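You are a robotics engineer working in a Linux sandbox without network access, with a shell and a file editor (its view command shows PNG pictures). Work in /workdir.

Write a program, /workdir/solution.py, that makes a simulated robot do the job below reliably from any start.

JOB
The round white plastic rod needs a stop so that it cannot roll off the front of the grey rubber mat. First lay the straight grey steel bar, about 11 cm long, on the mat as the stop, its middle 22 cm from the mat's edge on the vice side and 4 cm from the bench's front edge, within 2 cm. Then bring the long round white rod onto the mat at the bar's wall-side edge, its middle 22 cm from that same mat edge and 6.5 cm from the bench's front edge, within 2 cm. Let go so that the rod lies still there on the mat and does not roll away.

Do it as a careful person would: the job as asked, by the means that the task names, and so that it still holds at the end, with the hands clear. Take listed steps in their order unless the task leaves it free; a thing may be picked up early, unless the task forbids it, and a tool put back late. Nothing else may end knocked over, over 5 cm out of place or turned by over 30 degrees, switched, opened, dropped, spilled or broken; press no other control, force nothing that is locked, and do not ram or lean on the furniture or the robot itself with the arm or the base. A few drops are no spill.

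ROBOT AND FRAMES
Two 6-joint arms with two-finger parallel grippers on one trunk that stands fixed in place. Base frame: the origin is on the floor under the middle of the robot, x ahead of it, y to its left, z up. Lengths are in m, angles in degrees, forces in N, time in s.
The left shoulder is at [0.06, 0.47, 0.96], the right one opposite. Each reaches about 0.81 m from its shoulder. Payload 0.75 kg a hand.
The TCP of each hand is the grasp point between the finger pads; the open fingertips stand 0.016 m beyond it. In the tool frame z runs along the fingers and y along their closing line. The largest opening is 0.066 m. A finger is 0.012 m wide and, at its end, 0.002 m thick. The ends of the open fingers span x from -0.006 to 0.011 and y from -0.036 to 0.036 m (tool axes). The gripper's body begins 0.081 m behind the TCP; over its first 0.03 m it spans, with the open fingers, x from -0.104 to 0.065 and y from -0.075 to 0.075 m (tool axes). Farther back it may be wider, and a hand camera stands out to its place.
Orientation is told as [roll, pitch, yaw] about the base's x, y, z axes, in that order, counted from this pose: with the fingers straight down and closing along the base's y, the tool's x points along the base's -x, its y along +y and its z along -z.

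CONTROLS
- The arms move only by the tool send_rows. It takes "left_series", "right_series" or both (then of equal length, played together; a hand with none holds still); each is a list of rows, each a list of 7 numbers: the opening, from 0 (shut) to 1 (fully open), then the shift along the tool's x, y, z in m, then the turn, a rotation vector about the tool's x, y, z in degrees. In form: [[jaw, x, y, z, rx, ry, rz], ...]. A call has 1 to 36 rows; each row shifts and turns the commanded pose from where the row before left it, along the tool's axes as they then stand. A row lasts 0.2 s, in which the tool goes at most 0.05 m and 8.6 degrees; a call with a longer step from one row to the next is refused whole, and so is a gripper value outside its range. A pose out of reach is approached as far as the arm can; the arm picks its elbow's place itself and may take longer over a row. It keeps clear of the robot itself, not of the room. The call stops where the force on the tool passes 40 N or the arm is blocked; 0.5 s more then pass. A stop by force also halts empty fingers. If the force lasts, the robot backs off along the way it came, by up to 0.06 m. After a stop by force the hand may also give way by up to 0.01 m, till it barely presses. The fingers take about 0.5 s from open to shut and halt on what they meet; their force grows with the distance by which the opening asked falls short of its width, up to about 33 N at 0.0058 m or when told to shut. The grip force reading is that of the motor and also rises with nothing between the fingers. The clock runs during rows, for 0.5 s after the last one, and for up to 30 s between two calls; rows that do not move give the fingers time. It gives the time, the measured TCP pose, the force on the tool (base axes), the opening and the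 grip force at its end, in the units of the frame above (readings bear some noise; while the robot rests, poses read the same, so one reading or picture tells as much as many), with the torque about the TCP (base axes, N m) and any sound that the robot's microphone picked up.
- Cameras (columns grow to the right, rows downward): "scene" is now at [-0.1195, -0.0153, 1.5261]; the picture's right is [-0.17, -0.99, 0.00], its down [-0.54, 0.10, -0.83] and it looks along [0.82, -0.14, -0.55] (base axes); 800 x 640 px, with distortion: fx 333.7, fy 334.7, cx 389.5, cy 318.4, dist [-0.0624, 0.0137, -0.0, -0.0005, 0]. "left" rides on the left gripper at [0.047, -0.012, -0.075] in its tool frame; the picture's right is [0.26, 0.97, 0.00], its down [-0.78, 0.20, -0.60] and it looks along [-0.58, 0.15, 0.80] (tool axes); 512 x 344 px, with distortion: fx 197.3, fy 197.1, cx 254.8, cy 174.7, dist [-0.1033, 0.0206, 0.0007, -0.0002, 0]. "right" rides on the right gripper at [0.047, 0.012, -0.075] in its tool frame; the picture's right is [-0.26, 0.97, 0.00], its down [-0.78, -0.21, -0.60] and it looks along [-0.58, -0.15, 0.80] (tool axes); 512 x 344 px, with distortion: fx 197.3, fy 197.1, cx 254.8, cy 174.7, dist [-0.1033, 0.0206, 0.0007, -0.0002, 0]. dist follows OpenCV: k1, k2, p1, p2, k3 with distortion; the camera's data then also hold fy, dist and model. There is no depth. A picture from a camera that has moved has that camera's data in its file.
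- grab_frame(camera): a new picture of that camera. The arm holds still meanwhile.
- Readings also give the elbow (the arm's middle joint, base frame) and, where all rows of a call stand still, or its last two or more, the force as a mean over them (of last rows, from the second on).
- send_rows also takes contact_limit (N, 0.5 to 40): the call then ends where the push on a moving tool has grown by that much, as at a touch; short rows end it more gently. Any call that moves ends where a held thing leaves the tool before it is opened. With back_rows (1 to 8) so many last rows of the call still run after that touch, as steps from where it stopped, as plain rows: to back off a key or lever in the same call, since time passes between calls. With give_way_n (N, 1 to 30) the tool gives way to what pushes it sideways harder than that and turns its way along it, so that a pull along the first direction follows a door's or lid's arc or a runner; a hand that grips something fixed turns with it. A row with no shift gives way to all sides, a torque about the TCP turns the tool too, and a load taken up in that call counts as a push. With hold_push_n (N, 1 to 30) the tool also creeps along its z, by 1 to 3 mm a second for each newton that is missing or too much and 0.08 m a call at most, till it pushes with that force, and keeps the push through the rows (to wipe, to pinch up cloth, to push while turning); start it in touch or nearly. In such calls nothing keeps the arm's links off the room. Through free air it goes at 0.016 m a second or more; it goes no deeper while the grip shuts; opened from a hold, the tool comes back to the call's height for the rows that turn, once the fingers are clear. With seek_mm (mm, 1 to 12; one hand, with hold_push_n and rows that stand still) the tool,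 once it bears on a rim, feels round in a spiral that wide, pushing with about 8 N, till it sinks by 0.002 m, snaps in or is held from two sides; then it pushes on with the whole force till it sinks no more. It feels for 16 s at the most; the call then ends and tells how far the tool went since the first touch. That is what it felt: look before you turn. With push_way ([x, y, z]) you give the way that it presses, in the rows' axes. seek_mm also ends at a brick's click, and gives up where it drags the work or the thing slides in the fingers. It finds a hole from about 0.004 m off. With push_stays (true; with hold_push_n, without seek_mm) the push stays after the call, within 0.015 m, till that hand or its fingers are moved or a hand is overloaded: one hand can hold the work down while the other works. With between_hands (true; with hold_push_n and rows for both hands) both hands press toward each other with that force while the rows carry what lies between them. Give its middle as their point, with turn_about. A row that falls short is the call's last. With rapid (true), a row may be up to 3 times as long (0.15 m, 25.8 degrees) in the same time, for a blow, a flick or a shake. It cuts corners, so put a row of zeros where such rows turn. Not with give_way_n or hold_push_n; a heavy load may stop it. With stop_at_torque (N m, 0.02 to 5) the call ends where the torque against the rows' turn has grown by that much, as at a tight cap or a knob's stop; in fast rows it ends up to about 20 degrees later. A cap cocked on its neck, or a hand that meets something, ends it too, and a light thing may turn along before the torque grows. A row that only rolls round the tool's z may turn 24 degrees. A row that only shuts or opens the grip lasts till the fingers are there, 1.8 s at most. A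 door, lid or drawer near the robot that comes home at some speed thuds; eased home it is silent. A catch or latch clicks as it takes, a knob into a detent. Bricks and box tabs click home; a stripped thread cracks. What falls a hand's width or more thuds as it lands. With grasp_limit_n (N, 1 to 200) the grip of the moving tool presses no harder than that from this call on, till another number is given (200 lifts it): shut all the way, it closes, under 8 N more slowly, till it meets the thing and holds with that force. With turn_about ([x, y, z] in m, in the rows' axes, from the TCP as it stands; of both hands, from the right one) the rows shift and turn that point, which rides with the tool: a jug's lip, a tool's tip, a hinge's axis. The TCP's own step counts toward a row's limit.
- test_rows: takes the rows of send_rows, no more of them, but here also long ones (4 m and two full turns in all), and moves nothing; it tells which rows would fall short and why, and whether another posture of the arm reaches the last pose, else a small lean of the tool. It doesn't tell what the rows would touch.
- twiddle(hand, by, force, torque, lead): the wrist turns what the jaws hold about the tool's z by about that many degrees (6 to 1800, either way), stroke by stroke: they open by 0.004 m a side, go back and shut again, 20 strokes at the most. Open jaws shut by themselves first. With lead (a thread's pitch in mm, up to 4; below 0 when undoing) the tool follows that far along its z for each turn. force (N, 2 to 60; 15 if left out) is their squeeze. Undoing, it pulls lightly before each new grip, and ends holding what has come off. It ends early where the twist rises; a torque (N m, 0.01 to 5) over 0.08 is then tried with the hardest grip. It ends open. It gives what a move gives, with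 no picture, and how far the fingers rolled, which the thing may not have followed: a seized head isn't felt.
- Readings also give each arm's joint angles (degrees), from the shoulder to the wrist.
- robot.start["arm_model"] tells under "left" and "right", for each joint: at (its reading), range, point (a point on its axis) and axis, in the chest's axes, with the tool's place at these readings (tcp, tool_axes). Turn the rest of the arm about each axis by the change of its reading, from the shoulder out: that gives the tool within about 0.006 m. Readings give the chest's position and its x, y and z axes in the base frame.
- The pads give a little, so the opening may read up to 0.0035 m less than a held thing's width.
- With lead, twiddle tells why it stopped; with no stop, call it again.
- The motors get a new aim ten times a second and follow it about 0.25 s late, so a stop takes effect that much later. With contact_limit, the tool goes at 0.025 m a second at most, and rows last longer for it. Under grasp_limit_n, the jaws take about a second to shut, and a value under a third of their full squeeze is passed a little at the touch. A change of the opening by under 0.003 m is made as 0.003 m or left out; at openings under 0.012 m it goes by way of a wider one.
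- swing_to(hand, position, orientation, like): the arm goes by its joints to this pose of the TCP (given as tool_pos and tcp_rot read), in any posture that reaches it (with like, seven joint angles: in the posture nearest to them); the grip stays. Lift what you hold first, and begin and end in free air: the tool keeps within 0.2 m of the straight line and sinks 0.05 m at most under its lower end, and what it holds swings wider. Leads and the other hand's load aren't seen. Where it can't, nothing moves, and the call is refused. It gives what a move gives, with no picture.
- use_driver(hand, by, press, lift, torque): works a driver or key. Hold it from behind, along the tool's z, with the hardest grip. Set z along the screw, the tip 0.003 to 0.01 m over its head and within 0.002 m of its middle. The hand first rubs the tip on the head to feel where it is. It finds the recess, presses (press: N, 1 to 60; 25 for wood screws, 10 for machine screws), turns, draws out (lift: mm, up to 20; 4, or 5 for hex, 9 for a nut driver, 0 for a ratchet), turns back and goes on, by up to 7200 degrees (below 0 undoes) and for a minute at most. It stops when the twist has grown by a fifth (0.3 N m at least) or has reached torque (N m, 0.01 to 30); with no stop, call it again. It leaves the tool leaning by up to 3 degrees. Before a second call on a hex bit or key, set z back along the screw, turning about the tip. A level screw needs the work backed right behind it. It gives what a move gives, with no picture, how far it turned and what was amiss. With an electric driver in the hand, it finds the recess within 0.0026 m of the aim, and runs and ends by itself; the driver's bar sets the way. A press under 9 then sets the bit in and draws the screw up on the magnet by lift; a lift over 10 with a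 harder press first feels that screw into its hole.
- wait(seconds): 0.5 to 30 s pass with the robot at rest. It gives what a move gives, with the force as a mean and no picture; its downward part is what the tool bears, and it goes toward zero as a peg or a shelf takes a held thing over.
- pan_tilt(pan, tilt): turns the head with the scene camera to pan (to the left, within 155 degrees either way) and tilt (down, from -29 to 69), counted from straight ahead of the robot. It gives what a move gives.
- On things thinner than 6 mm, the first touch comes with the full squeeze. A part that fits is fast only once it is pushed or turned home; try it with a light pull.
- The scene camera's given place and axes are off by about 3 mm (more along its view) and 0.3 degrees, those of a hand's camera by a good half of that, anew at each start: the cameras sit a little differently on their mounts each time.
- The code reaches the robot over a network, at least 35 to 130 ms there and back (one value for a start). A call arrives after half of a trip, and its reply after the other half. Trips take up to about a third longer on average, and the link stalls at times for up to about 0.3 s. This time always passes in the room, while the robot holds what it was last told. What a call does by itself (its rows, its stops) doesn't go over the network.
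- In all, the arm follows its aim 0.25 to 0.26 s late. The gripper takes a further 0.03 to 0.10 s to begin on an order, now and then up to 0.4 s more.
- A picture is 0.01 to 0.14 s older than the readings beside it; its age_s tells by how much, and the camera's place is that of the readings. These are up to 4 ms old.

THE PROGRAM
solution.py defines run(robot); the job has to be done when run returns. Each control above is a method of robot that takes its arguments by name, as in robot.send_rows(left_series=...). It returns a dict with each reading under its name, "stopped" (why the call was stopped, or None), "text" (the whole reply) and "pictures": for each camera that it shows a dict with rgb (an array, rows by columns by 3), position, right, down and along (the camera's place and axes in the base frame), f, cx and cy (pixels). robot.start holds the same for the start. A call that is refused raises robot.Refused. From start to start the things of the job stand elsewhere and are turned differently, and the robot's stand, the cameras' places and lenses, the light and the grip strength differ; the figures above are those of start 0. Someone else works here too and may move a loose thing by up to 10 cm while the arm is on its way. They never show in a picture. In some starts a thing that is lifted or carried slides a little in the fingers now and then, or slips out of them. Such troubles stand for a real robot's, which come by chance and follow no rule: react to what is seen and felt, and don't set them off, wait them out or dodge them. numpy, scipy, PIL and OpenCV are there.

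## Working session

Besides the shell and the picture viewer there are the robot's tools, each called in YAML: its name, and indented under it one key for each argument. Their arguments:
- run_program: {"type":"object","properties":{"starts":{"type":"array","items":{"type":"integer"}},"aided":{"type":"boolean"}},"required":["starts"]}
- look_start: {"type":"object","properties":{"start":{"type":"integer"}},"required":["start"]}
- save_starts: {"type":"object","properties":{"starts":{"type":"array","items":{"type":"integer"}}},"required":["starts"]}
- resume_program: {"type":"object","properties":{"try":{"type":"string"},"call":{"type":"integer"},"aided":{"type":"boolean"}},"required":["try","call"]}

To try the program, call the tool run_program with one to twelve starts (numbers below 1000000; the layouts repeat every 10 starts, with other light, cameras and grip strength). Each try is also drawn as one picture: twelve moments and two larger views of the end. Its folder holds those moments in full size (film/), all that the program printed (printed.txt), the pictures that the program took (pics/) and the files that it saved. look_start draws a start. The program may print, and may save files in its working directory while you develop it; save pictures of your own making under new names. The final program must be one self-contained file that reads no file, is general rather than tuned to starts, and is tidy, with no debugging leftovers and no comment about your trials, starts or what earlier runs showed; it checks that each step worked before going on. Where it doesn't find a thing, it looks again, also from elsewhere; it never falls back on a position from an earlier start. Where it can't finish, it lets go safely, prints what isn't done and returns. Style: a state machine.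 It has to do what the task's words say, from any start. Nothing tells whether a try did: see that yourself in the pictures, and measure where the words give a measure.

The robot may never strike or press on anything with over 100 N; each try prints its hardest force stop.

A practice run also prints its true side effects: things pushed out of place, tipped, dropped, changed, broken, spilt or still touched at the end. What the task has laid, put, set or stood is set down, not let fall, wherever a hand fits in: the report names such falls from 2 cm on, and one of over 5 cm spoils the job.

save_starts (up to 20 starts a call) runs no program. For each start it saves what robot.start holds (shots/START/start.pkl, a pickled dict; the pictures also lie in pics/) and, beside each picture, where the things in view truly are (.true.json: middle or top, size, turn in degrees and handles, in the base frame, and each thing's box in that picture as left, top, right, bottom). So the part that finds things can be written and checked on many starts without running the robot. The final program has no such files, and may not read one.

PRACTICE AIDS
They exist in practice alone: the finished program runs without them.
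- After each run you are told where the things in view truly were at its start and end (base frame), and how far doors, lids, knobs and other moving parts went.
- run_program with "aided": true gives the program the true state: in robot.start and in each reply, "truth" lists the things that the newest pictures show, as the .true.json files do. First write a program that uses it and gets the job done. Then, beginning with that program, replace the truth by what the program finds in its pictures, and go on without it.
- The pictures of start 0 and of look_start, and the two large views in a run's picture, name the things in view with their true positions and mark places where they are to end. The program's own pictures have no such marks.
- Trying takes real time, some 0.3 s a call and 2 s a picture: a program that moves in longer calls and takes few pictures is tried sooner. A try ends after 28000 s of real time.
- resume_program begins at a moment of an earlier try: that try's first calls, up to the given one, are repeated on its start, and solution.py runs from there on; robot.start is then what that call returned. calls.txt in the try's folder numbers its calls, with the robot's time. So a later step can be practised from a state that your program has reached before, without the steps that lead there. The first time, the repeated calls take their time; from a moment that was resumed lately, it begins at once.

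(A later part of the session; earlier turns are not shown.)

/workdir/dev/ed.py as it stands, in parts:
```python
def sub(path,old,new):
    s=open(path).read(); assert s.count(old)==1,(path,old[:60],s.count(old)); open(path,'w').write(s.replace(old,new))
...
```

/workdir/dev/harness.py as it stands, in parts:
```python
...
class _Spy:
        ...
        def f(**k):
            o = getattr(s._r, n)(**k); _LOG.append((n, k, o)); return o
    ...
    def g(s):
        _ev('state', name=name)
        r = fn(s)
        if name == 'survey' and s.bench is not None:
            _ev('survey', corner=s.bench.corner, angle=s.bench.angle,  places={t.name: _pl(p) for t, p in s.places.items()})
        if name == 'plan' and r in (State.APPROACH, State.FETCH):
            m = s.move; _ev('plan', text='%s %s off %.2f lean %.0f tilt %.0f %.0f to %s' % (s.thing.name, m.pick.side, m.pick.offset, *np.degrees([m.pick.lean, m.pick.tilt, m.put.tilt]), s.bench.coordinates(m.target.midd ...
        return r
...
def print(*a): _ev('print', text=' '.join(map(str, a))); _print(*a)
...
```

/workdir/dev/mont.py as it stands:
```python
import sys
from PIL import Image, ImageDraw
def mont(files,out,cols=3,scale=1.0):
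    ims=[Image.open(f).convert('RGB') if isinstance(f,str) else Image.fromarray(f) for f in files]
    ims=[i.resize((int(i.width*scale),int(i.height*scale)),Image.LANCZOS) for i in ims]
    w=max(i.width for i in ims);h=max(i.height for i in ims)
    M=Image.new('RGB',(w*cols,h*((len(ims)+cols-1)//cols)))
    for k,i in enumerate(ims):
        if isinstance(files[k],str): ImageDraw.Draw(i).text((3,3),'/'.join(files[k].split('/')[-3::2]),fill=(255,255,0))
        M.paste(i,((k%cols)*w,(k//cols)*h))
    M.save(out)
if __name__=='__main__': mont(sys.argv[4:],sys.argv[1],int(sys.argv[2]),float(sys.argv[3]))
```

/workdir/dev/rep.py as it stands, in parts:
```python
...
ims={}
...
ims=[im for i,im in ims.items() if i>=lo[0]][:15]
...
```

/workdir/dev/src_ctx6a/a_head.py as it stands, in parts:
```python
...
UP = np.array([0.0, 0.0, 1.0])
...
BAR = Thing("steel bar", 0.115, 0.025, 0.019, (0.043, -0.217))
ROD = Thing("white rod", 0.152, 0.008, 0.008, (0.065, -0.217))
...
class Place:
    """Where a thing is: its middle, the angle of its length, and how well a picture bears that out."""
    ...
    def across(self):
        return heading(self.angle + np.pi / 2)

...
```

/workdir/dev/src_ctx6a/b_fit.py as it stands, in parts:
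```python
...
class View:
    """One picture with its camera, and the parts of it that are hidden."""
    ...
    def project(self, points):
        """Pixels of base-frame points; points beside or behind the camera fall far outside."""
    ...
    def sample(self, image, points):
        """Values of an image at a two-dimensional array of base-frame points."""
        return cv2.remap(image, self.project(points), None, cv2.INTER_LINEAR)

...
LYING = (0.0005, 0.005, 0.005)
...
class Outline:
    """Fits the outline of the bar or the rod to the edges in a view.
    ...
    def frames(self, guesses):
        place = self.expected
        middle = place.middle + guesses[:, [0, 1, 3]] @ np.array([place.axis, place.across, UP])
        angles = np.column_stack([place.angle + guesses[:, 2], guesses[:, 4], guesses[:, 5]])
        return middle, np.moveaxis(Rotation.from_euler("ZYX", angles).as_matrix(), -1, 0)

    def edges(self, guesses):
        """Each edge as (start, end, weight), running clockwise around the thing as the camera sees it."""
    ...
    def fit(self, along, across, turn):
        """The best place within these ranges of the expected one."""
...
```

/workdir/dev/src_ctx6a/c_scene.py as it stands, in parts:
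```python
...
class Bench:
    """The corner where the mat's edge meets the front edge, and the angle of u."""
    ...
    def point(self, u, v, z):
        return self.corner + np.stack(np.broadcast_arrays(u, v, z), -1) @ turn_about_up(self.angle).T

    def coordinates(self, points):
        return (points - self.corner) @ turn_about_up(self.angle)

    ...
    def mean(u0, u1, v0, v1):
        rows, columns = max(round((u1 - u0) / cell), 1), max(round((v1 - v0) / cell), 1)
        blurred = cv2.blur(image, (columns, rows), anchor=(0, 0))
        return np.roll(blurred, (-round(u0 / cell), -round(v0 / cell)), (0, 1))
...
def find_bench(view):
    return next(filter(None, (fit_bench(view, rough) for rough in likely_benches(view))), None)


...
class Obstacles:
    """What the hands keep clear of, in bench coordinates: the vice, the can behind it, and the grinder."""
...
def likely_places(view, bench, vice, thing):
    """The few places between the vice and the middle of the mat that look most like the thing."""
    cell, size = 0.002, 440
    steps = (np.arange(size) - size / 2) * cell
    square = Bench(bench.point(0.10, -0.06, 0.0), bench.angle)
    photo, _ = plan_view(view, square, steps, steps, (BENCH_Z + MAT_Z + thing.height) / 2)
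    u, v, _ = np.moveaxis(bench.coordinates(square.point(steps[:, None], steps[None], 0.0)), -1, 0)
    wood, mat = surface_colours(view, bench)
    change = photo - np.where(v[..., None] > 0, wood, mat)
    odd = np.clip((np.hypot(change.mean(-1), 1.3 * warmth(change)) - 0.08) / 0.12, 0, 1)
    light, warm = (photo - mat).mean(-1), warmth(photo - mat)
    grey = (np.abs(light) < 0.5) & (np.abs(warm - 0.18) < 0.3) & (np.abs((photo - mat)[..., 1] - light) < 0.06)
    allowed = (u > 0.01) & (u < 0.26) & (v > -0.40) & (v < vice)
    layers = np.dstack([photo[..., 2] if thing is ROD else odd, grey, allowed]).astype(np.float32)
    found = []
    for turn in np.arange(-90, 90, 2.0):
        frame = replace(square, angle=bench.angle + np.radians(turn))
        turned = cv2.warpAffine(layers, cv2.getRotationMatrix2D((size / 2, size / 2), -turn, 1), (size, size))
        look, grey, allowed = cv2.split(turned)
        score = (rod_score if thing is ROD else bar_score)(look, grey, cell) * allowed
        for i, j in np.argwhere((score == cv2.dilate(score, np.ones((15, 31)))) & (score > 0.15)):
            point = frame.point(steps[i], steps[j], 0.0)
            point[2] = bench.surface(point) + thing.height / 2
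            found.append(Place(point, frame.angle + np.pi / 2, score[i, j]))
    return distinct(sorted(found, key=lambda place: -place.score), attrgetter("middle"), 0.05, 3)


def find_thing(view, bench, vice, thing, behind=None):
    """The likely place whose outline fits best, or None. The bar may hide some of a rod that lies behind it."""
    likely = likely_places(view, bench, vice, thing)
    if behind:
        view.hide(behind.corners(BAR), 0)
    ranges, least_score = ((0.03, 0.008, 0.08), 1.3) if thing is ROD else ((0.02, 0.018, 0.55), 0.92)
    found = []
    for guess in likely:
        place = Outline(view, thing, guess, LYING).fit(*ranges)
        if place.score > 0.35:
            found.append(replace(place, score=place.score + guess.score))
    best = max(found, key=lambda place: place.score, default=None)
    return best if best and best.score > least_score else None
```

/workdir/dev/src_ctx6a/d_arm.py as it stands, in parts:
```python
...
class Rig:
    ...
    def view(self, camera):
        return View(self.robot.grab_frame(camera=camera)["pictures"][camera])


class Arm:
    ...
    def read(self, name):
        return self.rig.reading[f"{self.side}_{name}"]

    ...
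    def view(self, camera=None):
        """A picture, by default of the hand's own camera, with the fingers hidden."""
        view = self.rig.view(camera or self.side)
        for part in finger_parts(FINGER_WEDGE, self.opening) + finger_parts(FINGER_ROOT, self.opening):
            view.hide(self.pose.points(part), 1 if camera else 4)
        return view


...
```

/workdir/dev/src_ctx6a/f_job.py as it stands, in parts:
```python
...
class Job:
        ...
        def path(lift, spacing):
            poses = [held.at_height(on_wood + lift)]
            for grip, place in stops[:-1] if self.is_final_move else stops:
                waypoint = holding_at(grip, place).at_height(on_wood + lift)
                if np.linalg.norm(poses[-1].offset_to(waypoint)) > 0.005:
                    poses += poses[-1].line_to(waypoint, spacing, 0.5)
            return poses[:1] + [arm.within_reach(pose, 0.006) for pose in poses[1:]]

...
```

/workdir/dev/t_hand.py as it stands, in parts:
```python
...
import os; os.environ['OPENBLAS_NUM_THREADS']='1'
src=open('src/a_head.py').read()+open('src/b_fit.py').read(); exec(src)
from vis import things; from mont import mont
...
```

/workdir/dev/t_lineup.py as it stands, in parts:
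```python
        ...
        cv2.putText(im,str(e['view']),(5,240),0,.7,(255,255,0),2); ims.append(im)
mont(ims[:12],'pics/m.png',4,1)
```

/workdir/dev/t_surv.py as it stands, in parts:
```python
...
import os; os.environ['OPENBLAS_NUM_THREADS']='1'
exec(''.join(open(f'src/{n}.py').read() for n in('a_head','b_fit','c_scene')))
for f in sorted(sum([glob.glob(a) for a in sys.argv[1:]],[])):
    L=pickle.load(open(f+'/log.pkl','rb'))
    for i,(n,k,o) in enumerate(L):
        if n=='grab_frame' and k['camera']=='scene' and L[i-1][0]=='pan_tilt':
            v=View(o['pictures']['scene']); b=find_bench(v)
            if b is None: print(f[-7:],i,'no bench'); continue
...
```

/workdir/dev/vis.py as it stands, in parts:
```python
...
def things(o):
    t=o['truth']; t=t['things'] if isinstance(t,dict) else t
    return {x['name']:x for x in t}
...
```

```bash
cd /workdir && cat dev/t_surv.py; cat > dev/t_head.py <<'EOF'
"""t_head.py RUN idx... : head picture around the bar with the survey's fit"""
import sys,pickle; sys.path.insert(0,'dev')
exec(''.join(open(f'src/{n}.py').read() for n in('a_head','b_fit','c_scene')))
from mont import mont; from kin import COR
L=pickle.load(open(sys.argv[1]+'/log.pkl','rb')); ims=[]
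for i in map(int,sys.argv[2:]):
    pic=L[i][2]['pictures']['scene']; v=View(pic); b=find_bench(v); ob=Obstacles(v,b)
    print([ (b.coordinates(g.middle)[:2].round(3),round(np.degrees(g.angle)),round(float(g.score),2)) for g in likely_places(v,b,ob.vice,BAR)])
    p=find_thing(v,b,ob.vice,BAR); print(i,b.coordinates(p.middle),p.score)
    c=v.project(p.middle).astype(int); K=8; x0,y0=c[0]-40,c[1]-25
    im=cv2.resize(pic['rgb'][y0:y0+50,x0:x0+80],None,fx=K,fy=K,interpolation=cv2.INTER_CUBIC); ims.append(im.copy())
    for e in Outline(v,BAR,p,LYING).edges(np.zeros((1,6))):
        uv=(v.project(np.array([e[0][0],e[1][0]]))-[x0,y0]+.5)*K
        cv2.polylines(im,[np.round(uv).astype(np.int32)],False,(255,0,0),1,cv2.LINE_AA)
    ims.append(im)
mont(ims,'pics/m.png',2,1)
EOF
python dev/t_head.py runs/018_start44 52 93 130
```

```text
import sys,time,pickle,glob; sys.path.insert(0,'dev')
import os; os.environ['OPENBLAS_NUM_THREADS']='1'
exec(''.join(open(f'src/{n}.py').read() for n in('a_head','b_fit','c_scene')))
for f in sorted(sum([glob.glob(a) for a in sys.argv[1:]],[])):
    L=pickle.load(open(f+'/log.pkl','rb'))
    for i,(n,k,o) in enumerate(L):
        if n=='grab_frame' and k['camera']=='scene' and L[i-1][0]=='pan_tilt':
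            v=View(o['pictures']['scene']); b=find_bench(v)
            if b is None: print(f[-7:],i,'no bench'); continue
            ob=Obstacles(v,b); out=''
            bar=find_thing(v,b,ob.vice,BAR); rod=find_thing(v,b,ob.vice,ROD,behind=bar)
            print(f[-7:],i,*['None' if p is None else '%s %.2f'%((b.coordinates(p.middle)[:2]*1e3).round(),p.score) for p in(bar,rod)],flush=True)
[(array([ 0.034, -0.13 ]), 84, 0.58), (array([ 0.194, -0.017]), 142, 0.39), (array([0.244, 0.218]), 90, 0.34)]
52 [ 0.03291556 -0.12365325  0.89748816] 1.0558608
[(array([ 0.036, -0.22 ]), 90, 0.65), (array([ 0.194, -0.017]), 142, 0.39), (array([0.244, 0.218]), 90, 0.34)]
93 [ 0.01758868 -0.21542497  0.89746586] 1.1702602
[(array([ 0.057, -0.217]), 86, 0.62), (array([ 0.194, -0.017]), 142, 0.39), (array([0.244, 0.218]), 90, 0.34)]
130 [ 0.06800373 -0.21674036  0.89752007] 1.0637325
```

View /workdir/pics/m.png

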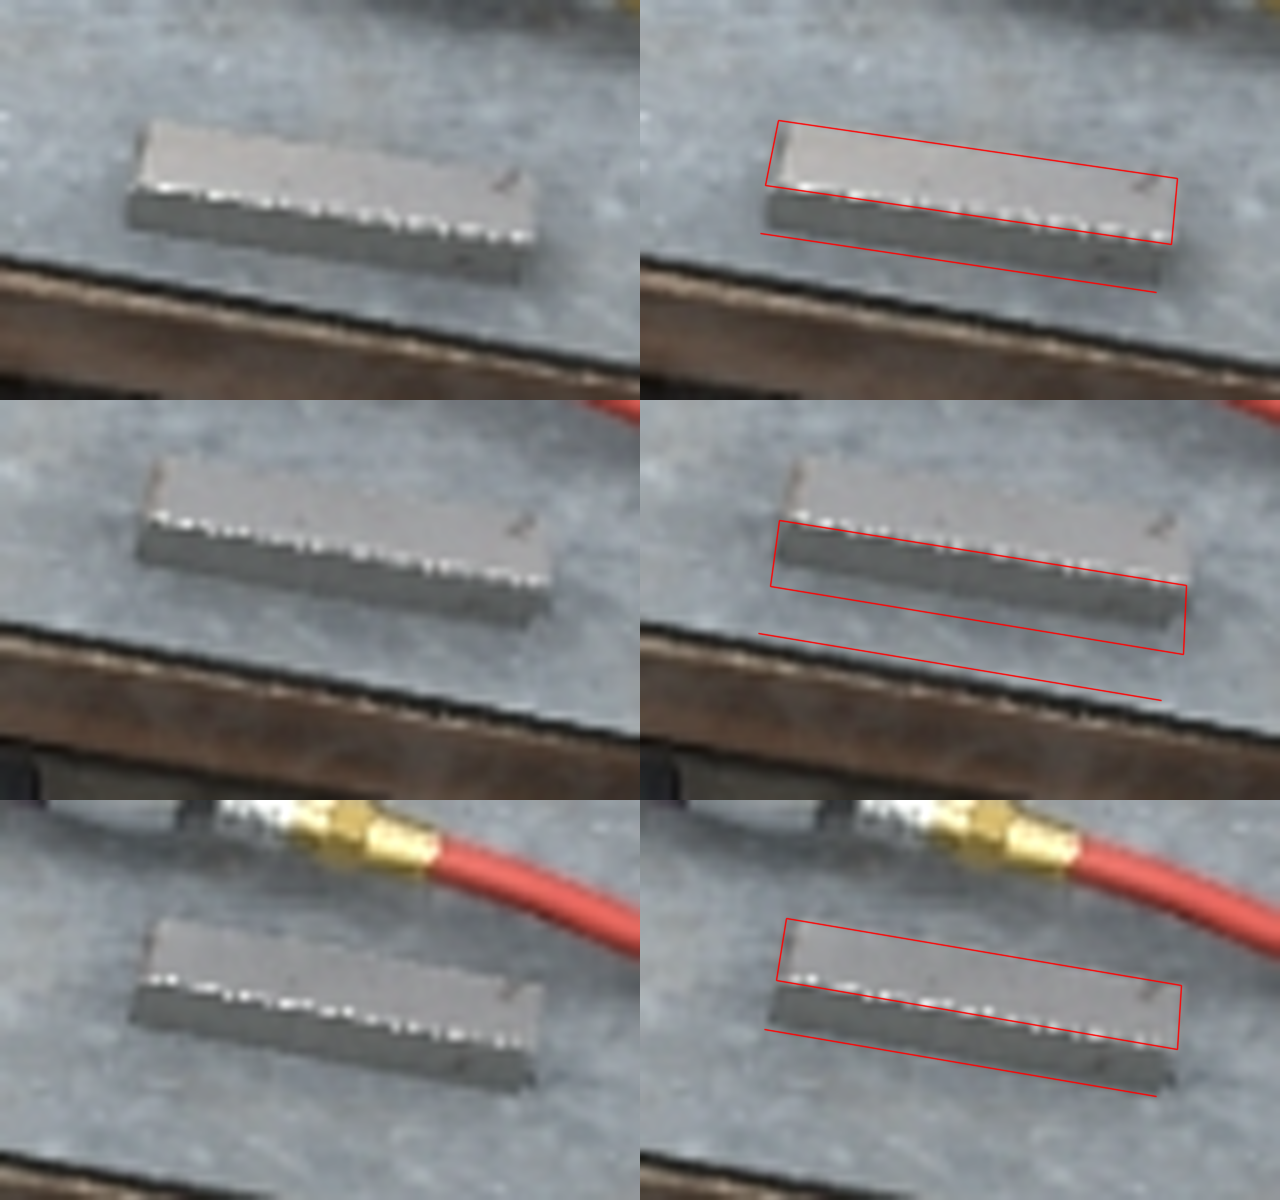

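```bash
cd /workdir && ls runs | tr '\n' ' '; ls shots; cat > dev/mk_set.py <<'EOF'
"""collects survey pictures into dev/surveys.pkl with the present fit"""
import sys,pickle,glob,os; sys.path.insert(0,'dev')
os.environ['OPENBLAS_NUM_THREADS']='1'
exec(''.join(open(f'src/{n}.py').read() for n in('a_head','b_fit','c_scene')))
from vis import things
from multiprocessing import Pool
cv2.setNumThreads(1)
def one(f):
    L=pickle.load(open(f,'rb')); out=[]
    for i,(n,k,o) in enumerate(L):
        if n=='grab_frame' and k['camera']=='scene' and L[i-1][0]=='pan_tilt':
            pic=o['pictures']['scene']; v=View(pic); b=find_bench(v)
            if b is None: continue
            ob=Obstacles(v,b); lik=likely_places(v,b,ob.vice,BAR); bar=find_thing(v,b,ob.vice,BAR)
            t=things(o).get('tarnished steel bar') if 'truth' in o else None
            if bar is not None and out and out[-1]['bar'] is not None and i-out[-1]['i']<12 and np.linalg.norm(out[-1]['bar'][0]-bar.middle)<.002: continue
            out.append(dict(run=f[5:-8],i=i,pic=pic,bench=(b.corner,b.angle),vice=ob.vice,likely=[(p.middle,p.angle,p.score) for p in lik],bar=bar and (bar.middle,bar.angle,bar.score),truth=t))
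    return out
if __name__=='__main__':
    fs=[f for f in sorted(glob.glob('runs/*/log.pkl')) if int(f[5:8])>=5]
    with Pool(2) as p: R=sum(p.map(one,fs,1),[])
    pickle.dump(R,open('dev/surveys.pkl','wb')); print(len(R))
EOF
time python dev/mk_set.py
```

```text
002_start1 003_start0 003_start1 003_start2 003_start3 003_start4 003_start5 003_start6 003_start7 003_start8 003_start9 004_start0 004_start4 004_start6 004_start8 004_start9 005_start5 006_start2 006_start3 007_start0 007_start1 007_start4 008_start0 009_start0 009_start4 009_start8 010_start0 010_start6 010_start8 010_start9 011_start9 012_start9 013_start21 013_start22 013_start23 013_start24 013_start25 013_start26 013_start27 013_start28 013_start29 014_start30 014_start31 014_start32 014_start33 014_start34 014_start35 014_start36 014_start37 014_start38 014_start39 015_start39 016_start39 017_start39 018_start40 018_start41 018_start42 018_start43 018_start44 018_start45 018_start46 018_start47 018_start48 018_start49 0
1
11
12
13
14
15
16
17
18
2
3
4
5
6
7
8
9
267
real	6m59.603s
user	13m42.879s
sys	0m6.725s
```

```bash
cd /workdir && cat > dev/t_faces.py <<'EOF'
import sys,pickle; sys.path.insert(0,'dev')
exec(''.join(open(f'src/{n}.py').read() for n in('a_head','b_fit','c_scene')))
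R=pickle.load(open('dev/surveys.pkl','rb')); rows=[]
for r in R:
    if not r['bar']: print(r['run'],r['i'],'None',r['truth'] and r['truth']['centre']); continue
    v=View(r['pic']); b=Bench(*r['bench']); p=Place(*r['bar'])
    n=p.across*np.sign(p.across@(v.position-p.middle)); s=np.linspace(-.04,.04,15)[:,None]*p.axis
    L=np.log(v.rgb.mean(-1)+15)
    g=lambda a,z: float(np.median(v.sample(L,(p.middle+s+a*n+z*UP)[None])))
    top,side,front,back=g(0,.0095),g(.0125,0),g(.0125+.008,-.0095),g(-.0125-.006,.0095)
    u,vv,_=b.coordinates(p.middle)
    rows.append((side-front,side-top,top-back,r['run'],r['i'],u,vv,np.degrees(p.angle),p.score))
A=np.array([x[:3] for x in rows]); mat=np.array([x[6]<0 for x in rows])
for m in(mat,~mat): print(m.sum(),np.percentile(A[m],[0,5,25,50,75,95,100],axis=0).round(2).T)
for x in sorted(rows,key=lambda x:-max(x[0],x[1]))[:16]: print('%.2f %.2f %.2f %s %d u%.3f v%.3f a%.0f s%.2f'%x)
EOF
python dev/t_faces.py
```

```text
014_start37 130 None None
144 [[-0.41 -0.37 -0.32 -0.27 -0.24  0.73  0.94]
 [-1.03 -0.98 -0.83 -0.7  -0.56  0.37  0.43]
 [-0.64 -0.51  0.1   0.18  0.32  0.41  0.83]]
122 [[-0.78 -0.62 -0.4  -0.36 -0.32 -0.25  0.19]
 [-0.51 -0.43 -0.3  -0.22 -0.19 -0.09  0.79]
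 [-0.54 -0.41 -0.3  -0.26 -0.2  -0.16 -0.13]]
0.94 0.37 -0.51 018_start44 216 u0.018 v-0.213 a89 s1.20
0.94 0.35 -0.50 018_start44 93 u0.018 v-0.215 a90 s1.17
0.94 0.36 -0.51 018_start44 248 u0.018 v-0.213 a89 s1.19
0.93 0.37 -0.51 018_start44 168 u0.018 v-0.213 a89 s1.20
0.91 0.37 -0.51 018_start44 184 u0.018 v-0.213 a89 s1.18
0.90 0.38 -0.52 018_start44 232 u0.018 v-0.213 a89 s1.19
0.86 0.37 -0.51 018_start44 200 u0.018 v-0.212 a89 s1.20
0.19 0.79 -0.53 010_start8 8 u0.027 v0.134 a91 s1.09
0.74 0.43 -0.64 009_start4 145 u0.016 v-0.217 a91 s1.22
0.69 0.42 -0.63 009_start4 131 u0.016 v-0.217 a90 s1.23
0.68 0.42 -0.64 009_start4 90 u0.016 v-0.217 a91 s1.22
0.06 0.68 -0.54 009_start8 8 u0.026 v0.134 a90 s1.14
-0.03 -0.30 -0.23 014_start35 37 u0.091 v0.026 a88 s1.36
-0.39 -0.05 -0.39 013_start23 21 u0.162 v0.130 a88 s1.20
-0.30 -0.05 -0.33 014_start36 22 u0.158 v0.136 a101 s1.15
-0.32 -0.07 -0.29 018_start45 9 u0.131 v0.120 a88 s1.48
```

```bash
cd /workdir && python - <<'EOF'
import sys; sys.path.insert(0,'dev')
from ed import sub
s=open('src/b_fit.py').read()
s+='''

class ShadedOutline(Outline):
    """For the bar in the head's camera, where its near face is darker than its top and the surface before it.

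    Its far edge can be so faint that, by edges alone, a place one width nearer would fit as well.
    """

    def merit(self, guesses, blur, limits):
        middle, (along, across, up) = self.frames(guesses)
        near = across * np.sign(np.sum(across * (self.view.position - middle), 1, keepdims=True)) * BAR.width
        lengthwise = np.linspace(-0.35, 0.35, 7)[:, None] * BAR.length * along[:, None]
        top, face, before = (
            self.view.sample(self.channels[0], (middle + out * near + rise * BAR.height * up)[:, None] + lengthwise)
            for out, rise in ((0.0, 0.5), (0.5, 0.0), (0.8, -0.5)))
        too_light = np.mean(face - np.minimum(top, before), 1)
        return super().merit(guesses, blur, limits) - np.clip(2 * too_light, 0, 0.4)
'''
open('src/b_fit.py','w').write(s)
sub('src/c_scene.py','''    ranges, least_score = ((0.03, 0.008, 0.08), 1.3) if thing is ROD else ((0.02, 0.018, 0.55), 0.92)
    found = []
    for guess in likely:
        place = Outline(view, thing, guess, LYING).fit(*ranges)
''','''    outline, ranges, least_score = ((Outline, (0.03, 0.008, 0.08), 1.3) if thing is ROD
                                    else (ShadedOutline, (0.02, 0.018, 0.55), 0.92))
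    found = []
    for guess in likely:
        place = outline(view, thing, guess, LYING).fit(*ranges)
''')
EOF
cat > dev/t_set.py <<'EOF'
import sys,pickle,os; sys.path.insert(0,'dev')
os.environ['OPENBLAS_NUM_THREADS']='1'
exec(''.join(open(f'src/{n}.py').read() for n in('a_head','b_fit','c_scene')))
from multiprocessing import Pool
cv2.setNumThreads(1)
R=pickle.load(open('dev/surveys.pkl','rb'))
def one(k):
    r=R[k]; v=View(r['pic']); out=[]
    for g in r['likely']:
        g=Place(*g); p=ShadedOutline(v,BAR,g,LYING).fit(0.02,0.018,0.55); out.append((p.middle,p.angle,p.score,g.score))
    return out
if __name__=='__main__':
    with Pool(2) as p: O=p.map(one,range(len(R)),4)
    pickle.dump(O,open('dev/surveys_out.pkl','wb'))
    first=[];second=[];err=[]
    for r,o in zip(R,O):
        b=Bench(*r['bench']); o=sorted(o,key=lambda x:-(x[2]+x[3])); m,a,s,g=o[0]
        first.append((round(s+g,2),round(s,2),r['run'],r['i'])); second+=[(round(x[2]+x[3],2),round(x[2],2),r['run'],r['i'],b.coordinates(x[0])[:2].round(3)) for x in o[1:]]
        if r['truth']: err.append((m-r['truth']['centre'])[:2]*1e3)
        if r['bar'] is None or np.linalg.norm(r['bar'][0]-m)>.002: print(r['run'],r['i'],r['bar'] and b.coordinates(r['bar'][0])[:2].round(3),'->',b.coordinates(m)[:2].round(3),'%.2f %.2f'%(s,g))
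    print(sorted(first)[:6]); print(sorted(second,key=lambda x:-x[0])[:6]); print(len(err),np.percentile(err,[0,50,100],axis=0).T)
EOF
time python dev/t_set.py
```

```text
009_start4 90 [ 0.016 -0.217] -> [ 0.041 -0.221] 0.50 0.66
009_start4 131 [ 0.016 -0.217] -> [ 0.041 -0.222] 0.54 0.66
009_start4 145 [ 0.016 -0.217] -> [ 0.041 -0.222] 0.53 0.65
009_start8 8 [0.026 0.134] -> [0.05  0.138] 0.55 0.56
010_start8 8 [0.027 0.134] -> [0.051 0.138] 0.53 0.55
014_start37 130 None -> [0.199 0.007] 0.38 0.33
018_start44 93 [ 0.018 -0.215] -> [ 0.043 -0.216] 0.44 0.65
018_start44 168 [ 0.018 -0.213] -> [ 0.043 -0.217] 0.42 0.66
018_start44 184 [ 0.018 -0.213] -> [ 0.043 -0.217] 0.42 0.65
018_start44 200 [ 0.018 -0.212] -> [ 0.043 -0.216] 0.43 0.66
018_start44 216 [ 0.018 -0.213] -> [ 0.043 -0.217] 0.41 0.66
018_start44 232 [ 0.018 -0.213] -> [ 0.043 -0.217] 0.42 0.65
018_start44 248 [ 0.018 -0.213] -> [ 0.043 -0.217] 0.42 0.65
[(np.float32(0.71), 0.38, '014_start37', 130), (np.float32(0.95), 0.48, '012_start9', 6), (np.float32(0.97), 0.48, '010_start9', 33), (np.float32(0.98), 0.49, '010_start9', 21), (np.float32(0.98), 0.49, '012_start9', 8), (np.float32(0.99), 0.43, '014_start36', 65)]
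[(np.float32(0.92), 0.38, '015_start39', 205, array([0.195, 0.048])), (np.float32(0.91), 0.41, '010_start0', 53, array([0.156, 0.014])), (np.float32(0.91), 0.42, '015_start39', 6, array([0.203, 0.052])), (np.float32(0.91), 0.41, '016_start39', 6, array([0.22 , 0.083])), (np.float32(0.91), 0.41, '017_start39', 6, array([0.204, 0.051])), (np.float32(0.89), 0.36, '015_start39', 175, array([0.196, 0.047]))]
118 [[-7.4547578   0.35878841  8.50335531]
 [-8.07540339  2.19181358  7.0838599 ]]
real	1m57.854s
user	3m39.187s
sys	0m10.606s
```

```bash
cd /workdir && python dev/rep.py runs/014_start37 | grep -E "survey|>>" | cut -c1-160; cat > dev/t_show.py <<'EOF'
import sys,pickle; sys.path.insert(0,'dev')
exec(''.join(open(f'src/{n}.py').read() for n in('a_head','b_fit','c_scene')))
from mont import mont
R=pickle.load(open('dev/surveys.pkl','rb')); O=pickle.load(open('dev/surveys_out.pkl','rb')); ims=[]
for key in sys.argv[1:]:
    run,i=key.split(':'); k=[j for j,r in enumerate(R) if r['run']==run and r['i']==int(i)][0]; r=R[k]; v=View(r['pic']); b=Bench(*r['bench'])
    c=v.project(b.point(.1,-.04,.88)).astype(int); K=3; x0,y0=c[0]-106,c[1]-55
    im=cv2.resize(r['pic']['rgb'][y0:y0+110,x0:x0+212],None,fx=K,fy=K,interpolation=cv2.INTER_CUBIC)
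    for m,a,s,g in O[k]:
        q=(v.project(m)-[x0,y0]+.5)*K; cv2.circle(im,tuple(q.astype(int)),3,(255,0,0),-1); cv2.putText(im,'%.2f+%.2f'%(s,g),tuple((q+[5,-5]).astype(int)),0,.45,(255,255,0),1)
    ims.append(im)
mont(ims,'pics/m.png',2,1)
EOF
python dev/t_show.py 014_start37:130 014_start36:65 012_start9:6 015_start39:205 010_start0:53 016_start39:6
```

```text
9   survey [  0.9  -4.0] | bar [101.9 156.2] -90.7 s1.23 | rod [ 34.0 140.9] -90.3 s1.75
9   >> steel bar left off 0.00 lean 0 tilt 0 0 to [ 0.043 -0.217]
56   survey [  0.8  -5.0] | bar [ 38.3 -216.2] -90.2 s1.10 | rod [ 34.1 142.0] -90.0 s1.75
56   >> white rod left off 0.00 lean 0 tilt 0 0 to [ 0.065 -0.217]
132   survey [ -0.7  -4.1] | bar [ 37.6 -216.6] -89.1 s1.15 | rod [ 64.2 -218.4] -88.3 s1.59
132   >> Done: the bar lies on the mat as the stop, and the rod lies still at its wall side.
```

View /workdir/pics/m.png

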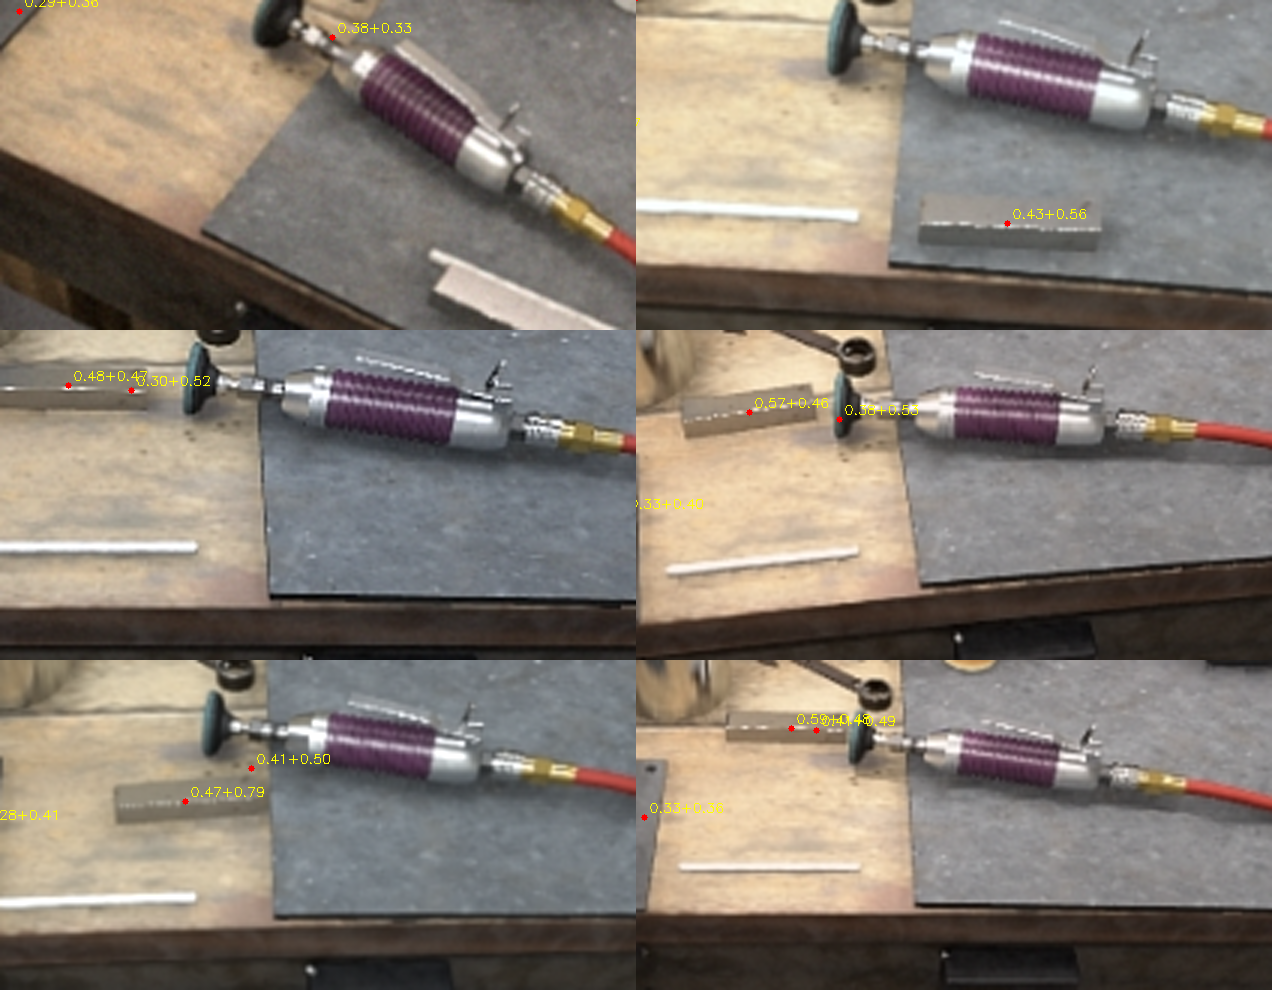

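```bash
cd /workdir && cat > dev/t_lik.py <<'EOF'
import sys,pickle,os; sys.path.insert(0,'dev')
os.environ['OPENBLAS_NUM_THREADS']='1'
src=''.join(open(f'src/{n}.py').read() for n in('a_head','b_fit','c_scene'))
if len(sys.argv)>1: 
    assert sys.argv[1] in src; src=src.replace(sys.argv[1],sys.argv[2])
exec(src)
from multiprocessing import Pool
cv2.setNumThreads(1)
R=pickle.load(open('dev/surveys.pkl','rb')); O=pickle.load(open('dev/surveys_out.pkl','rb'))
def one(k):
    r=R[k]; v=View(r['pic']); return [(p.middle,p.angle,p.score) for p in likely_places(v,Bench(*r['bench']),r['vice'],BAR)]
if __name__=='__main__':
    with Pool(2) as p: N=p.map(one,range(len(R)),4)
    for name,S in(('old',[r['likely'] for r in R]),('new',N)):
        T=[];F=[]
        for r,o,n in zip(R,O,S):
            b=Bench(*r['bench']); m=max(o,key=lambda x:x[2]+x[3])[0]
            if (r['run'],r['i'])==('014_start37',130): m=b.point(.038,-.217,.897)
            t=[x[2] for x in n if np.linalg.norm(x[0]-m)<.03]; f=[x[2] for x in n if np.linalg.norm(x[0]-m)>.06]
            T.append((round(float(max(t,default=0)),2),r['run'],r['i'],b.coordinates(m)[:2].round(2).tolist())); F.append(max(f,default=0))
        print(name,'true',np.percentile([t[0] for t in T],[0,2,5,25,50]).round(2),'false',np.percentile(F,[50,75,95,100]).round(2)); print(sorted(T)[:10])
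    pickle.dump(N,open('dev/lik_new.pkl','wb'))
EOF
time python dev/t_lik.py "(np.abs(light) < 0.5)" "(light > -0.5) & (light < 0.9)"
```

```text
old true [0.   0.43 0.46 0.58 0.69] false [0.39 0.41 0.43 0.48]
[(0.0, '014_start37', 130, [0.04, -0.22]), (0.35, '014_start37', 56, [0.04, -0.22]), (0.41, '006_start3', 101, [0.04, -0.22]), (0.41, '016_start39', 30, [0.22, 0.11]), (0.42, '013_start25', 124, [0.04, -0.22]), (0.43, '015_start39', 50, [0.22, 0.11]), (0.44, '015_start39', 71, [0.22, 0.11]), (0.45, '015_start39', 36, [0.22, 0.11]), (0.45, '015_start39', 92, [0.22, 0.11]), (0.45, '018_start40', 186, [0.04, -0.22])]
new true [0.41 0.45 0.46 0.6  0.7 ] false [0.4  0.42 0.44 0.49]
[(0.41, '016_start39', 30, [0.22, 0.11]), (0.42, '013_start25', 124, [0.04, -0.22]), (0.43, '015_start39', 50, [0.22, 0.11]), (0.44, '015_start39', 71, [0.22, 0.11]), (0.45, '015_start39', 36, [0.22, 0.11]), (0.45, '015_start39', 92, [0.22, 0.11]), (0.45, '018_start40', 186, [0.04, -0.22]), (0.46, '013_start21', 150, [0.04, -0.22]), (0.46, '013_start22', 126, [0.04, -0.22]), (0.46, '014_start39', 21, [0.22, 0.11])]
real	2m19.275s
user	4m34.383s
sys	0m0.525s
```

```bash
cd /workdir && python - <<'EOF'
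import sys,pickle,collections; sys.path.insert(0,'dev')
import numpy as np
R=pickle.load(open('dev/surveys.pkl','rb')); O=pickle.load(open('dev/surveys_out.pkl','rb')); N=pickle.load(open('dev/lik_new.pkl','rb'))
C=collections.Counter()
for r,o,n in zip(R,O,N):
    m=max(o,key=lambda x:x[2]+x[3])[0]
    d=[np.linalg.norm(x[0]-m) for x in n]; C[int(np.argmin(d))]+=1
print(C)
from ed import sub
sub('src/c_scene.py','''    grey = (np.abs(light) < 0.5) & (np.abs(warm - 0.18) < 0.3) & (np.abs((photo - mat)[..., 1] - light) < 0.06)
''','''    grey = (np.abs(warm - 0.18) < 0.3) & (np.abs((photo - mat)[..., 1] - light) < 0.06)
    grey &= (light > -0.5) & (light < (0.5 if thing is ROD else 0.9))  # The bar's top may glare.
''')
sub('src/c_scene.py','attrgetter("middle"), 0.05, 3)','attrgetter("middle"), 0.05, 4)')
EOF
for s in 40 42 48 49; do echo == $s; python dev/rep.py runs/018_start$s | grep -E "survey|>>" | cut -c1-150; done
```

```text
Counter({0: 248, 1: 18, 2: 1})
== 40
9   survey [ -0.3  -5.0] | bar [102.2 109.8] -91.5 s1.39 | rod [ 29.5 135.6] -90.4 s1.73
9   >> steel bar left off 0.00 lean 26 tilt 0 -6 to [ 0.034 -0.025]
30   >> CARRY: the left arm was stopped: stopped in row 5 (left hand): the held thing left the tool; the commanded pose is now the measured one
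36   survey [ -0.4  -5.0] | bar [108.1 109.5] -93.4 s1.37 | rod [ 29.6 135.6] -90.5 s1.72
36   >> steel bar left off 0.00 lean 26 tilt 0 -6 to [ 0.034 -0.025]
76   survey [ -0.4  -6.0] | bar [ 35.2 -22.0] -91.3 s1.23 | rod [ 29.5 136.5] -90.5 s1.73
76   >> steel bar right off 0.00 lean 4 tilt 0 0 to [ 0.043 -0.217]
117   survey [ -0.4  -5.0] | bar [ 36.4 -223.6] -87.9 s1.20 | rod [ 29.5 135.3] -90.3 s1.72
117   >> white rod right off 0.02 lean 26 tilt 6 3 to [ 0.065 -0.217]
186   survey [ -0.6  -4.9] | bar [ 35.3 -223.2] -88.4 s1.10 | rod [ 52.2 -222.4] -88.4 s0.00
186   >> Done: the bar lies on the mat as the stop, and the rod lies still at its wall side.
== 42
10   survey [ -4.1  -4.0] | bar [110.1  85.5] -90.7 s1.37 | rod [ 38.6 141.1] -90.0 s1.76
10   >> steel bar left off 0.00 lean 8 tilt 0 0 to [ 0.043 -0.217]
30   >> CARRY: the left arm was stopped: stopped in row 5 (left hand): the held thing left the tool; the commanded pose is now the measured one
36   survey [ -4.1  -4.0] | bar [109.8  85.7] -89.5 s1.37 | rod [ 38.6 141.1] -90.0 s1.75
36   >> steel bar left off 0.00 lean 4 tilt 0 0 to [ 0.043 -0.217]
56   >> CARRY: the left arm was stopped: stopped in row 5 (left hand): the held thing left the tool; the commanded pose is now the measured one
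62   survey [ -4.1  -4.0] | bar [108.4  86.4] -86.8 s1.37 | rod [ 38.6 141.1] -90.0 s1.77
62   >> steel bar left off 0.00 lean 4 tilt 0 0 to [ 0.043 -0.217]
104   survey [ -4.0  -4.0] | bar [ 40.6 -216.9] -90.0 s1.47 | rod [ 38.6 141.1] -89.9 s1.75
104   >> white rod left off 0.00 lean 8 tilt 0 0 to [ 0.065 -0.217]
177   survey [ -4.1  -4.0] | bar [ 44.3 -217.4] -88.4 s1.40 | rod [ 69.0 -217.7] -89.0 s1.41
177   >> Done: the bar lies on the mat as the stop, and the rod lies still at its wall side.
== 48
10   survey [-10.0  -3.0] | bar [ 49.5 134.0] -90.6 s1.16 | rod [ 22.5  94.6] -90.1 s1.71
10   >> steel bar left off 0.00 lean 22 tilt 3 -10 to [ 0.058 -0.025]
26   >> GRASP: the steel bar is not in the fingers
32   survey [-10.0  -2.0] | bar [ 49.6 131.9] -90.7 s1.19 | rod [ 22.4  93.5] -90.2 s1.71
32   >> steel bar left off 0.00 lean 22 tilt 0 -10 to [ 0.058 -0.025]
71   survey [-10.0  -3.0] | bar [ 53.3 -21.9] -90.5 s1.29 | rod [ 23.1  94.5] -90.7 s1.63
71   >> steel bar right off 0.00 lean 24 tilt 3 0 to [ 0.043 -0.217]
91   >> CARRY: the right arm was stopped: stopped in row 1 (right hand): the held thing left the tool; the commanded pose is now the measured one
97   survey [-10.0  -3.0] | bar [ 49.3 -24.0] -92.4 s1.30 | rod [ 23.1  94.5] -90.7 s1.62
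97   >> steel bar right off 0.00 lean 22 tilt 3 0 to [ 0.043 -0.217]
139   survey [-10.0  -2.0] | bar [ 35.5 -213.9] -89.7 s1.33 | rod [ 23.2  93.5] -90.7 s1.57
139   >> white rod left off 0.02 lean 22 tilt 0 -3 to [ 0.034 -0.05 ]
179   survey [-10.0  -2.0] | bar [ 35.5 -213.8] -89.5 s1.35 | rod [ 28.3 -53.5] -89.0 s1.77
179   >> white rod right off 0.00 lean 12 tilt 0 0 to [ 0.065 -0.217]
247   survey [-10.0  -2.0] | bar [ 32.3 -212.9] -91.9 s1.30 | rod [ 52.5 -216.6] -91.9 s0.00
247   >> Done: the bar lies on the mat as the stop, and the rod lies still at its wall side.
== 49
9   survey [ -9.4 -11.0] | bar [126.9 132.3] -90.3 s1.37 | rod [ 50.2 121.9] -90.1 s1.62
9   >> steel bar left off 0.00 lean 32 tilt -6 -6 to [0.094 0.099]
46   survey [ -9.5 -11.0] | bar [ 95.8  97.6] -90.0 s1.38 | rod [ 50.3 121.7] -90.1 s1.62
46   >> steel bar right off 0.00 lean 30 tilt 10 0 to [ 0.043 -0.217]
68   >> CARRY: the right arm was stopped: stopped in row 4 (right hand): the force on the tool passed its limit at 40 N (the readings are from after t
79   survey [ -9.5 -11.0] | bar [ 99.4  95.2] -88.3 s1.39 | rod [ 50.3 121.6] -90.1 s1.62
79   >> steel bar right off 0.00 lean 32 tilt 10 0 to [ 0.043 -0.217]
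103   >> CARRY: the right arm was stopped: stopped in row 3 (right hand): the force on the tool passed its limit at 40 N (the readings are from after 
113   survey [ -9.6 -11.0] | bar [110.4  94.9] -84.4 s1.46 | rod [ 50.3 121.7] -90.2 s1.60
113   >> steel bar left off 0.04 lean 30 tilt -3 -6 to [0.094 0.069]
150   survey [ -9.5 -11.0] | bar [ 96.0  67.6] -90.5 s1.36 | rod [ 50.2 121.7] -90.1 s1.60
150   >> steel bar right off 0.00 lean 28 tilt 6 0 to [ 0.043 -0.217]
194   survey [ -9.6 -11.0] | bar [ 44.9 -214.6] -89.3 s1.38 | rod [ 50.3 121.7] -90.1 s1.61
194   >> white rod right off 0.02 lean 24 tilt 3 3 to [ 0.065 -0.217]
267   survey [ -9.5 -11.0] | bar [ 45.4 -214.5] -90.1 s1.37 | rod [ 67.1 -217.2] -90.1 s0.00
267   >> Done: the bar lies on the mat as the stop, and the rod lies still at its wall side.
```

```bash
cd /workdir && cat > dev/t_slip.py <<'EOF'
import sys,pickle,glob; import numpy as np
np.set_printoptions(precision=1,suppress=True,linewidth=200)
for f in sorted(glob.glob('runs/01[3-9]*/log.pkl')+glob.glob('runs/02*/log.pkl')):
    if len(sys.argv)>1 and not any(a in f for a in sys.argv[1:]): continue
    L=pickle.load(open(f,'rb')); prev={'left':1,'right':1}; last=None
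    for i,(n,k,o) in enumerate(L):
        if n=='send_rows':
            s='left' if 'left_series' in k else 'right'; j=k[s+'_series'][-1][0]
            if j==0 and prev[s]>0 and o[s+'_tool_pos'][2]<.95:
                nx=[(round(x[2][s+'_grip_width']*1e3,1),round(x[2][s+'_tool_pos'][2]*1e3-880),'STOP' if x[2]['stopped'] else '') for x in L[i:i+4] if x[0]=='send_rows']
                if nx[0][0]>12: print(f[5:-8],i,s[0],'F%.0f'%o[s+'_grasp_force'],*nx)
            prev[s]=j
EOF
python dev/t_slip.py 018_
```

```text
018_start40 29 l F33 (24.6, 14, '') (0.0, 50, 'STOP') (0.0, 92, '') (0.0, 238, '')
018_start40 56 l F33 (24.6, 13, '') (24.6, 32, '') (24.6, 37, '') (24.6, 40, '')
018_start40 93 r F33 (25.4, 32, '') (24.6, 45, '') (24.6, 54, '') (24.6, 48, '')
018_start41 27 l F30 (24.7, 21, '') (24.7, 45, '') (24.7, 47, '') (24.7, 48, '')
018_start42 29 l F33 (24.6, 17, '') (0.0, 46, 'STOP') (0.0, 80, '') (0.0, 236, '')
018_start42 55 l F33 (24.6, 17, '') (0.0, 44, 'STOP') (0.0, 77, '') (0.0, 235, '')
018_start42 81 l F33 (24.6, 17, '') (24.6, 38, '') (24.6, 41, '') (24.6, 44, '')
018_start43 28 l F33 (24.7, 16, '') (24.7, 43, '') (24.7, 43, '') (24.7, 45, '')
018_start44 27 l F28 (24.9, 20, '') (24.6, 44, '') (24.6, 47, '') (24.6, 50, '')
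018_start44 71 r F27 (24.9, 24, '') (24.6, 40, '') (24.6, 48, '') (24.6, 46, '')
018_start44 112 r F26 (24.6, 24, '') (24.6, 40, '') (24.6, 45, '') (24.6, 40, '')
018_start44 148 r F27 (24.9, 26, '') (24.6, 44, '') (24.6, 48, '') (24.6, 46, '')
018_start45 40 l F31 (24.6, 17, '') (24.6, 43, '') (24.6, 43, '') (24.6, 45, '')
018_start46 28 l F33 (24.7, 18, '') (24.7, 37, '') (24.7, 41, '') (24.7, 42, '')
018_start46 84 r F33 (24.7, 25, '') (24.7, 41, '') (24.7, 48, '') (24.7, 42, '')
018_start47 29 l F33 (24.6, 16, '') (24.6, 41, '') (24.6, 43, '') (24.6, 44, '')
018_start48 49 l F33 (25.2, 24, '') (24.7, 46, '') (24.7, 52, '') (24.7, 52, '')
018_start48 89 r F33 (25.0, 28, '') (26.3, 53, '') (0.0, 53, 'STOP') (0.0, 92, '')
018_start48 115 r F33 (25.0, 28, '') (24.7, 37, '') (24.7, 40, '') (24.7, 44, '')
018_start49 25 l F33 (24.8, 26, '') (24.8, 47, '') (24.8, 52, '') (24.8, 55, '')
018_start49 66 r F33 (24.8, 20, '') (24.8, 28, '') (24.8, 29, 'STOP') (24.8, 29, '')
018_start49 101 r F33 (24.8, 20, '') (24.8, 37, '') (24.8, 36, 'STOP') (24.8, 35, '')
018_start49 130 l F33 (24.8, 25, '') (24.8, 36, '') (24.8, 33, '') (24.8, 41, '')
018_start49 169 r F33 (24.8, 19, '') (24.8, 36, '') (24.8, 41, '') (24.8, 44, '')
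```

```bash
cd /workdir && python dev/rep.py runs/018_start48 m 10 27 | cut -c1-170;  python dev/rep.py runs/018_start49 m 56 70 | cut -c1-170
```

```text
10   survey [-10.0  -3.0] | bar [ 49.5 134.0] -90.6 s1.16 | rod [ 22.5  94.6] -90.1 s1.71
10 PLAN
10   >> steel bar left off 0.00 lean 22 tilt 3 -10 to [ 0.058 -0.025]
10 APPROACH
11     l free [ 34.5 138.9 228.6] err [ -0.1   1.1  -1.4   0.3   0.1  -0.1] w66.0 Fz -12.5 
12     l free [ 40.6 146.9 108.2] err [  0.5  -1.3   0.5  -0.0  -0.1   0.1] w66.0 Fz 6.6 
13   fit bar 0.67 [ -3.7  -4.6   4.6   3.8   1.7   0.4] at [ 44.0 127.2] -86.1 
15     l free [ 45.6 132.3  58.5] err [  1.1   1.7   0.8   0.2  -0.0  -0.1] w32.0 Fz 5.8 
16   fit bar 0.70 [  0.5  -2.3   0.6   3.5   0.2   0.1] at [ 46.2 127.8] -85.5 
17     l free [ 45.3 131.2  55.2] err [ -1.5  -0.0  -2.5   0.1   0.1  -0.2] w32.0 Fz 5.7 
18   fit bar 0.69 [  0.2  -0.5   0.1   3.6   0.4   0.5] at [ 46.7 128.1] -85.4 
18 GRASP
19     l free [ 47.0 130.5  41.4] err [ -0.2  -0.9   5.7  -0.3  -0.3   0.0] w31.6 Fz 11.1 
20     l free [ 48.2 130.4  41.0] err [  1.0  -1.0   5.3  -0.5  -0.5   0.1] w31.6 Fz 14.6 
21     l free [ 48.2 130.3  41.0] err [  1.0  -1.1   5.3  -0.5  -0.5   0.1] w31.5 Fz 14.1 
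22     l free [ 48.3 130.3  41.1] err [  1.1  -1.1   5.4  -0.7  -0.4   0.2] w31.5 Fz 14.0 
23     l STEP [ 47.9 130.2  41.2] err [  0.7  -1.2   3.1  -0.7  -0.3   0.3] w31.5 Fz 15.4 
24     l STEP [ 48.8 130.3  41.4] err [  1.6  -1.1   6.3  -0.9  -0.5   0.3] w31.6 Fz 19.3 
26   >> GRASP: the steel bar is not in the fingers
26 RECOVER
27     l free [ 47.3 130.8  65.7] err [ -0.9   0.9  -6.3   0.4   0.5   0.0] w0.0 Fz -9.9 
27 STOW
calls 248 time 363.2
56     r STEP [ 96.7  87.8  37.4] err [  0.8   0.9   0.7   0.2   0.1   0.0] w41.0 Fz 3.4 
57     r STEP [ 97.0  87.0  32.4] err [  1.1   0.1  -1.3   0.1  -0.2  -0.1] w41.0 Fz 2.4 
58     r STEP [ 96.2  86.4  29.2] err [  0.3  -0.5  -1.5  -0.1  -0.1   0.0] w41.0 Fz 5.0 
59     r STEP [ 97.7  87.0  28.7] err [  1.8   0.1   1.0   0.1  -0.2  -0.3] w41.0 Fz 4.4 
60     r STEP [ 98.2  87.5  26.4] err [  2.3   0.6   1.7   0.2  -0.3  -0.4] w41.0 Fz 6.4 
61     r STEP [ 96.9  86.3  20.0] err [  1.0  -0.6  -1.7   0.0   0.0  -0.5] w41.0 Fz 4.7 
62     r STEP [ 96.8  86.4  19.5] err [  0.9  -0.5   0.8  -0.1  -0.1  -0.3] w40.8 Fz 0.4 
63     r STEP [ 97.2  86.3  19.6] err [  1.3  -0.6   3.9   0.0  -0.1  -0.3] w41.0 Fz 8.0 
64     r STEP [ 97.8  86.6  19.5] err [  1.9  -0.3   6.8   0.2  -0.2  -0.5] w41.5 Fz 14.2 
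66 CARRY
67     r free [ 95.2  84.3  28.0] err [ -0.8  -1.8 -19.0  -1.7   1.0   0.3] w24.8 Fz -16.5 
68     r free [ 96.6  84.6  28.7] err [  0.6  -1.5 -18.3  -1.4   0.8  -0.1] w24.8 Fz -1.6 
68   >> CARRY: the right arm was stopped: stopped in row 4 (right hand): the force on the tool passed its limit at 40 N (the readings are from after the stop); the comman
68 RECOVER
69     r STEP [ 99.0  85.4  29.4] err [  2.4   0.8   3.7   0.3  -0.7  -0.2] w24.8 Fz -1.7 
70     r STEP [ 98.2  85.5  26.0] err [  1.6   0.9   3.3   0.4  -0.7  -0.0] w24.8 Fz -7.7 
calls 268 time 383.8
```

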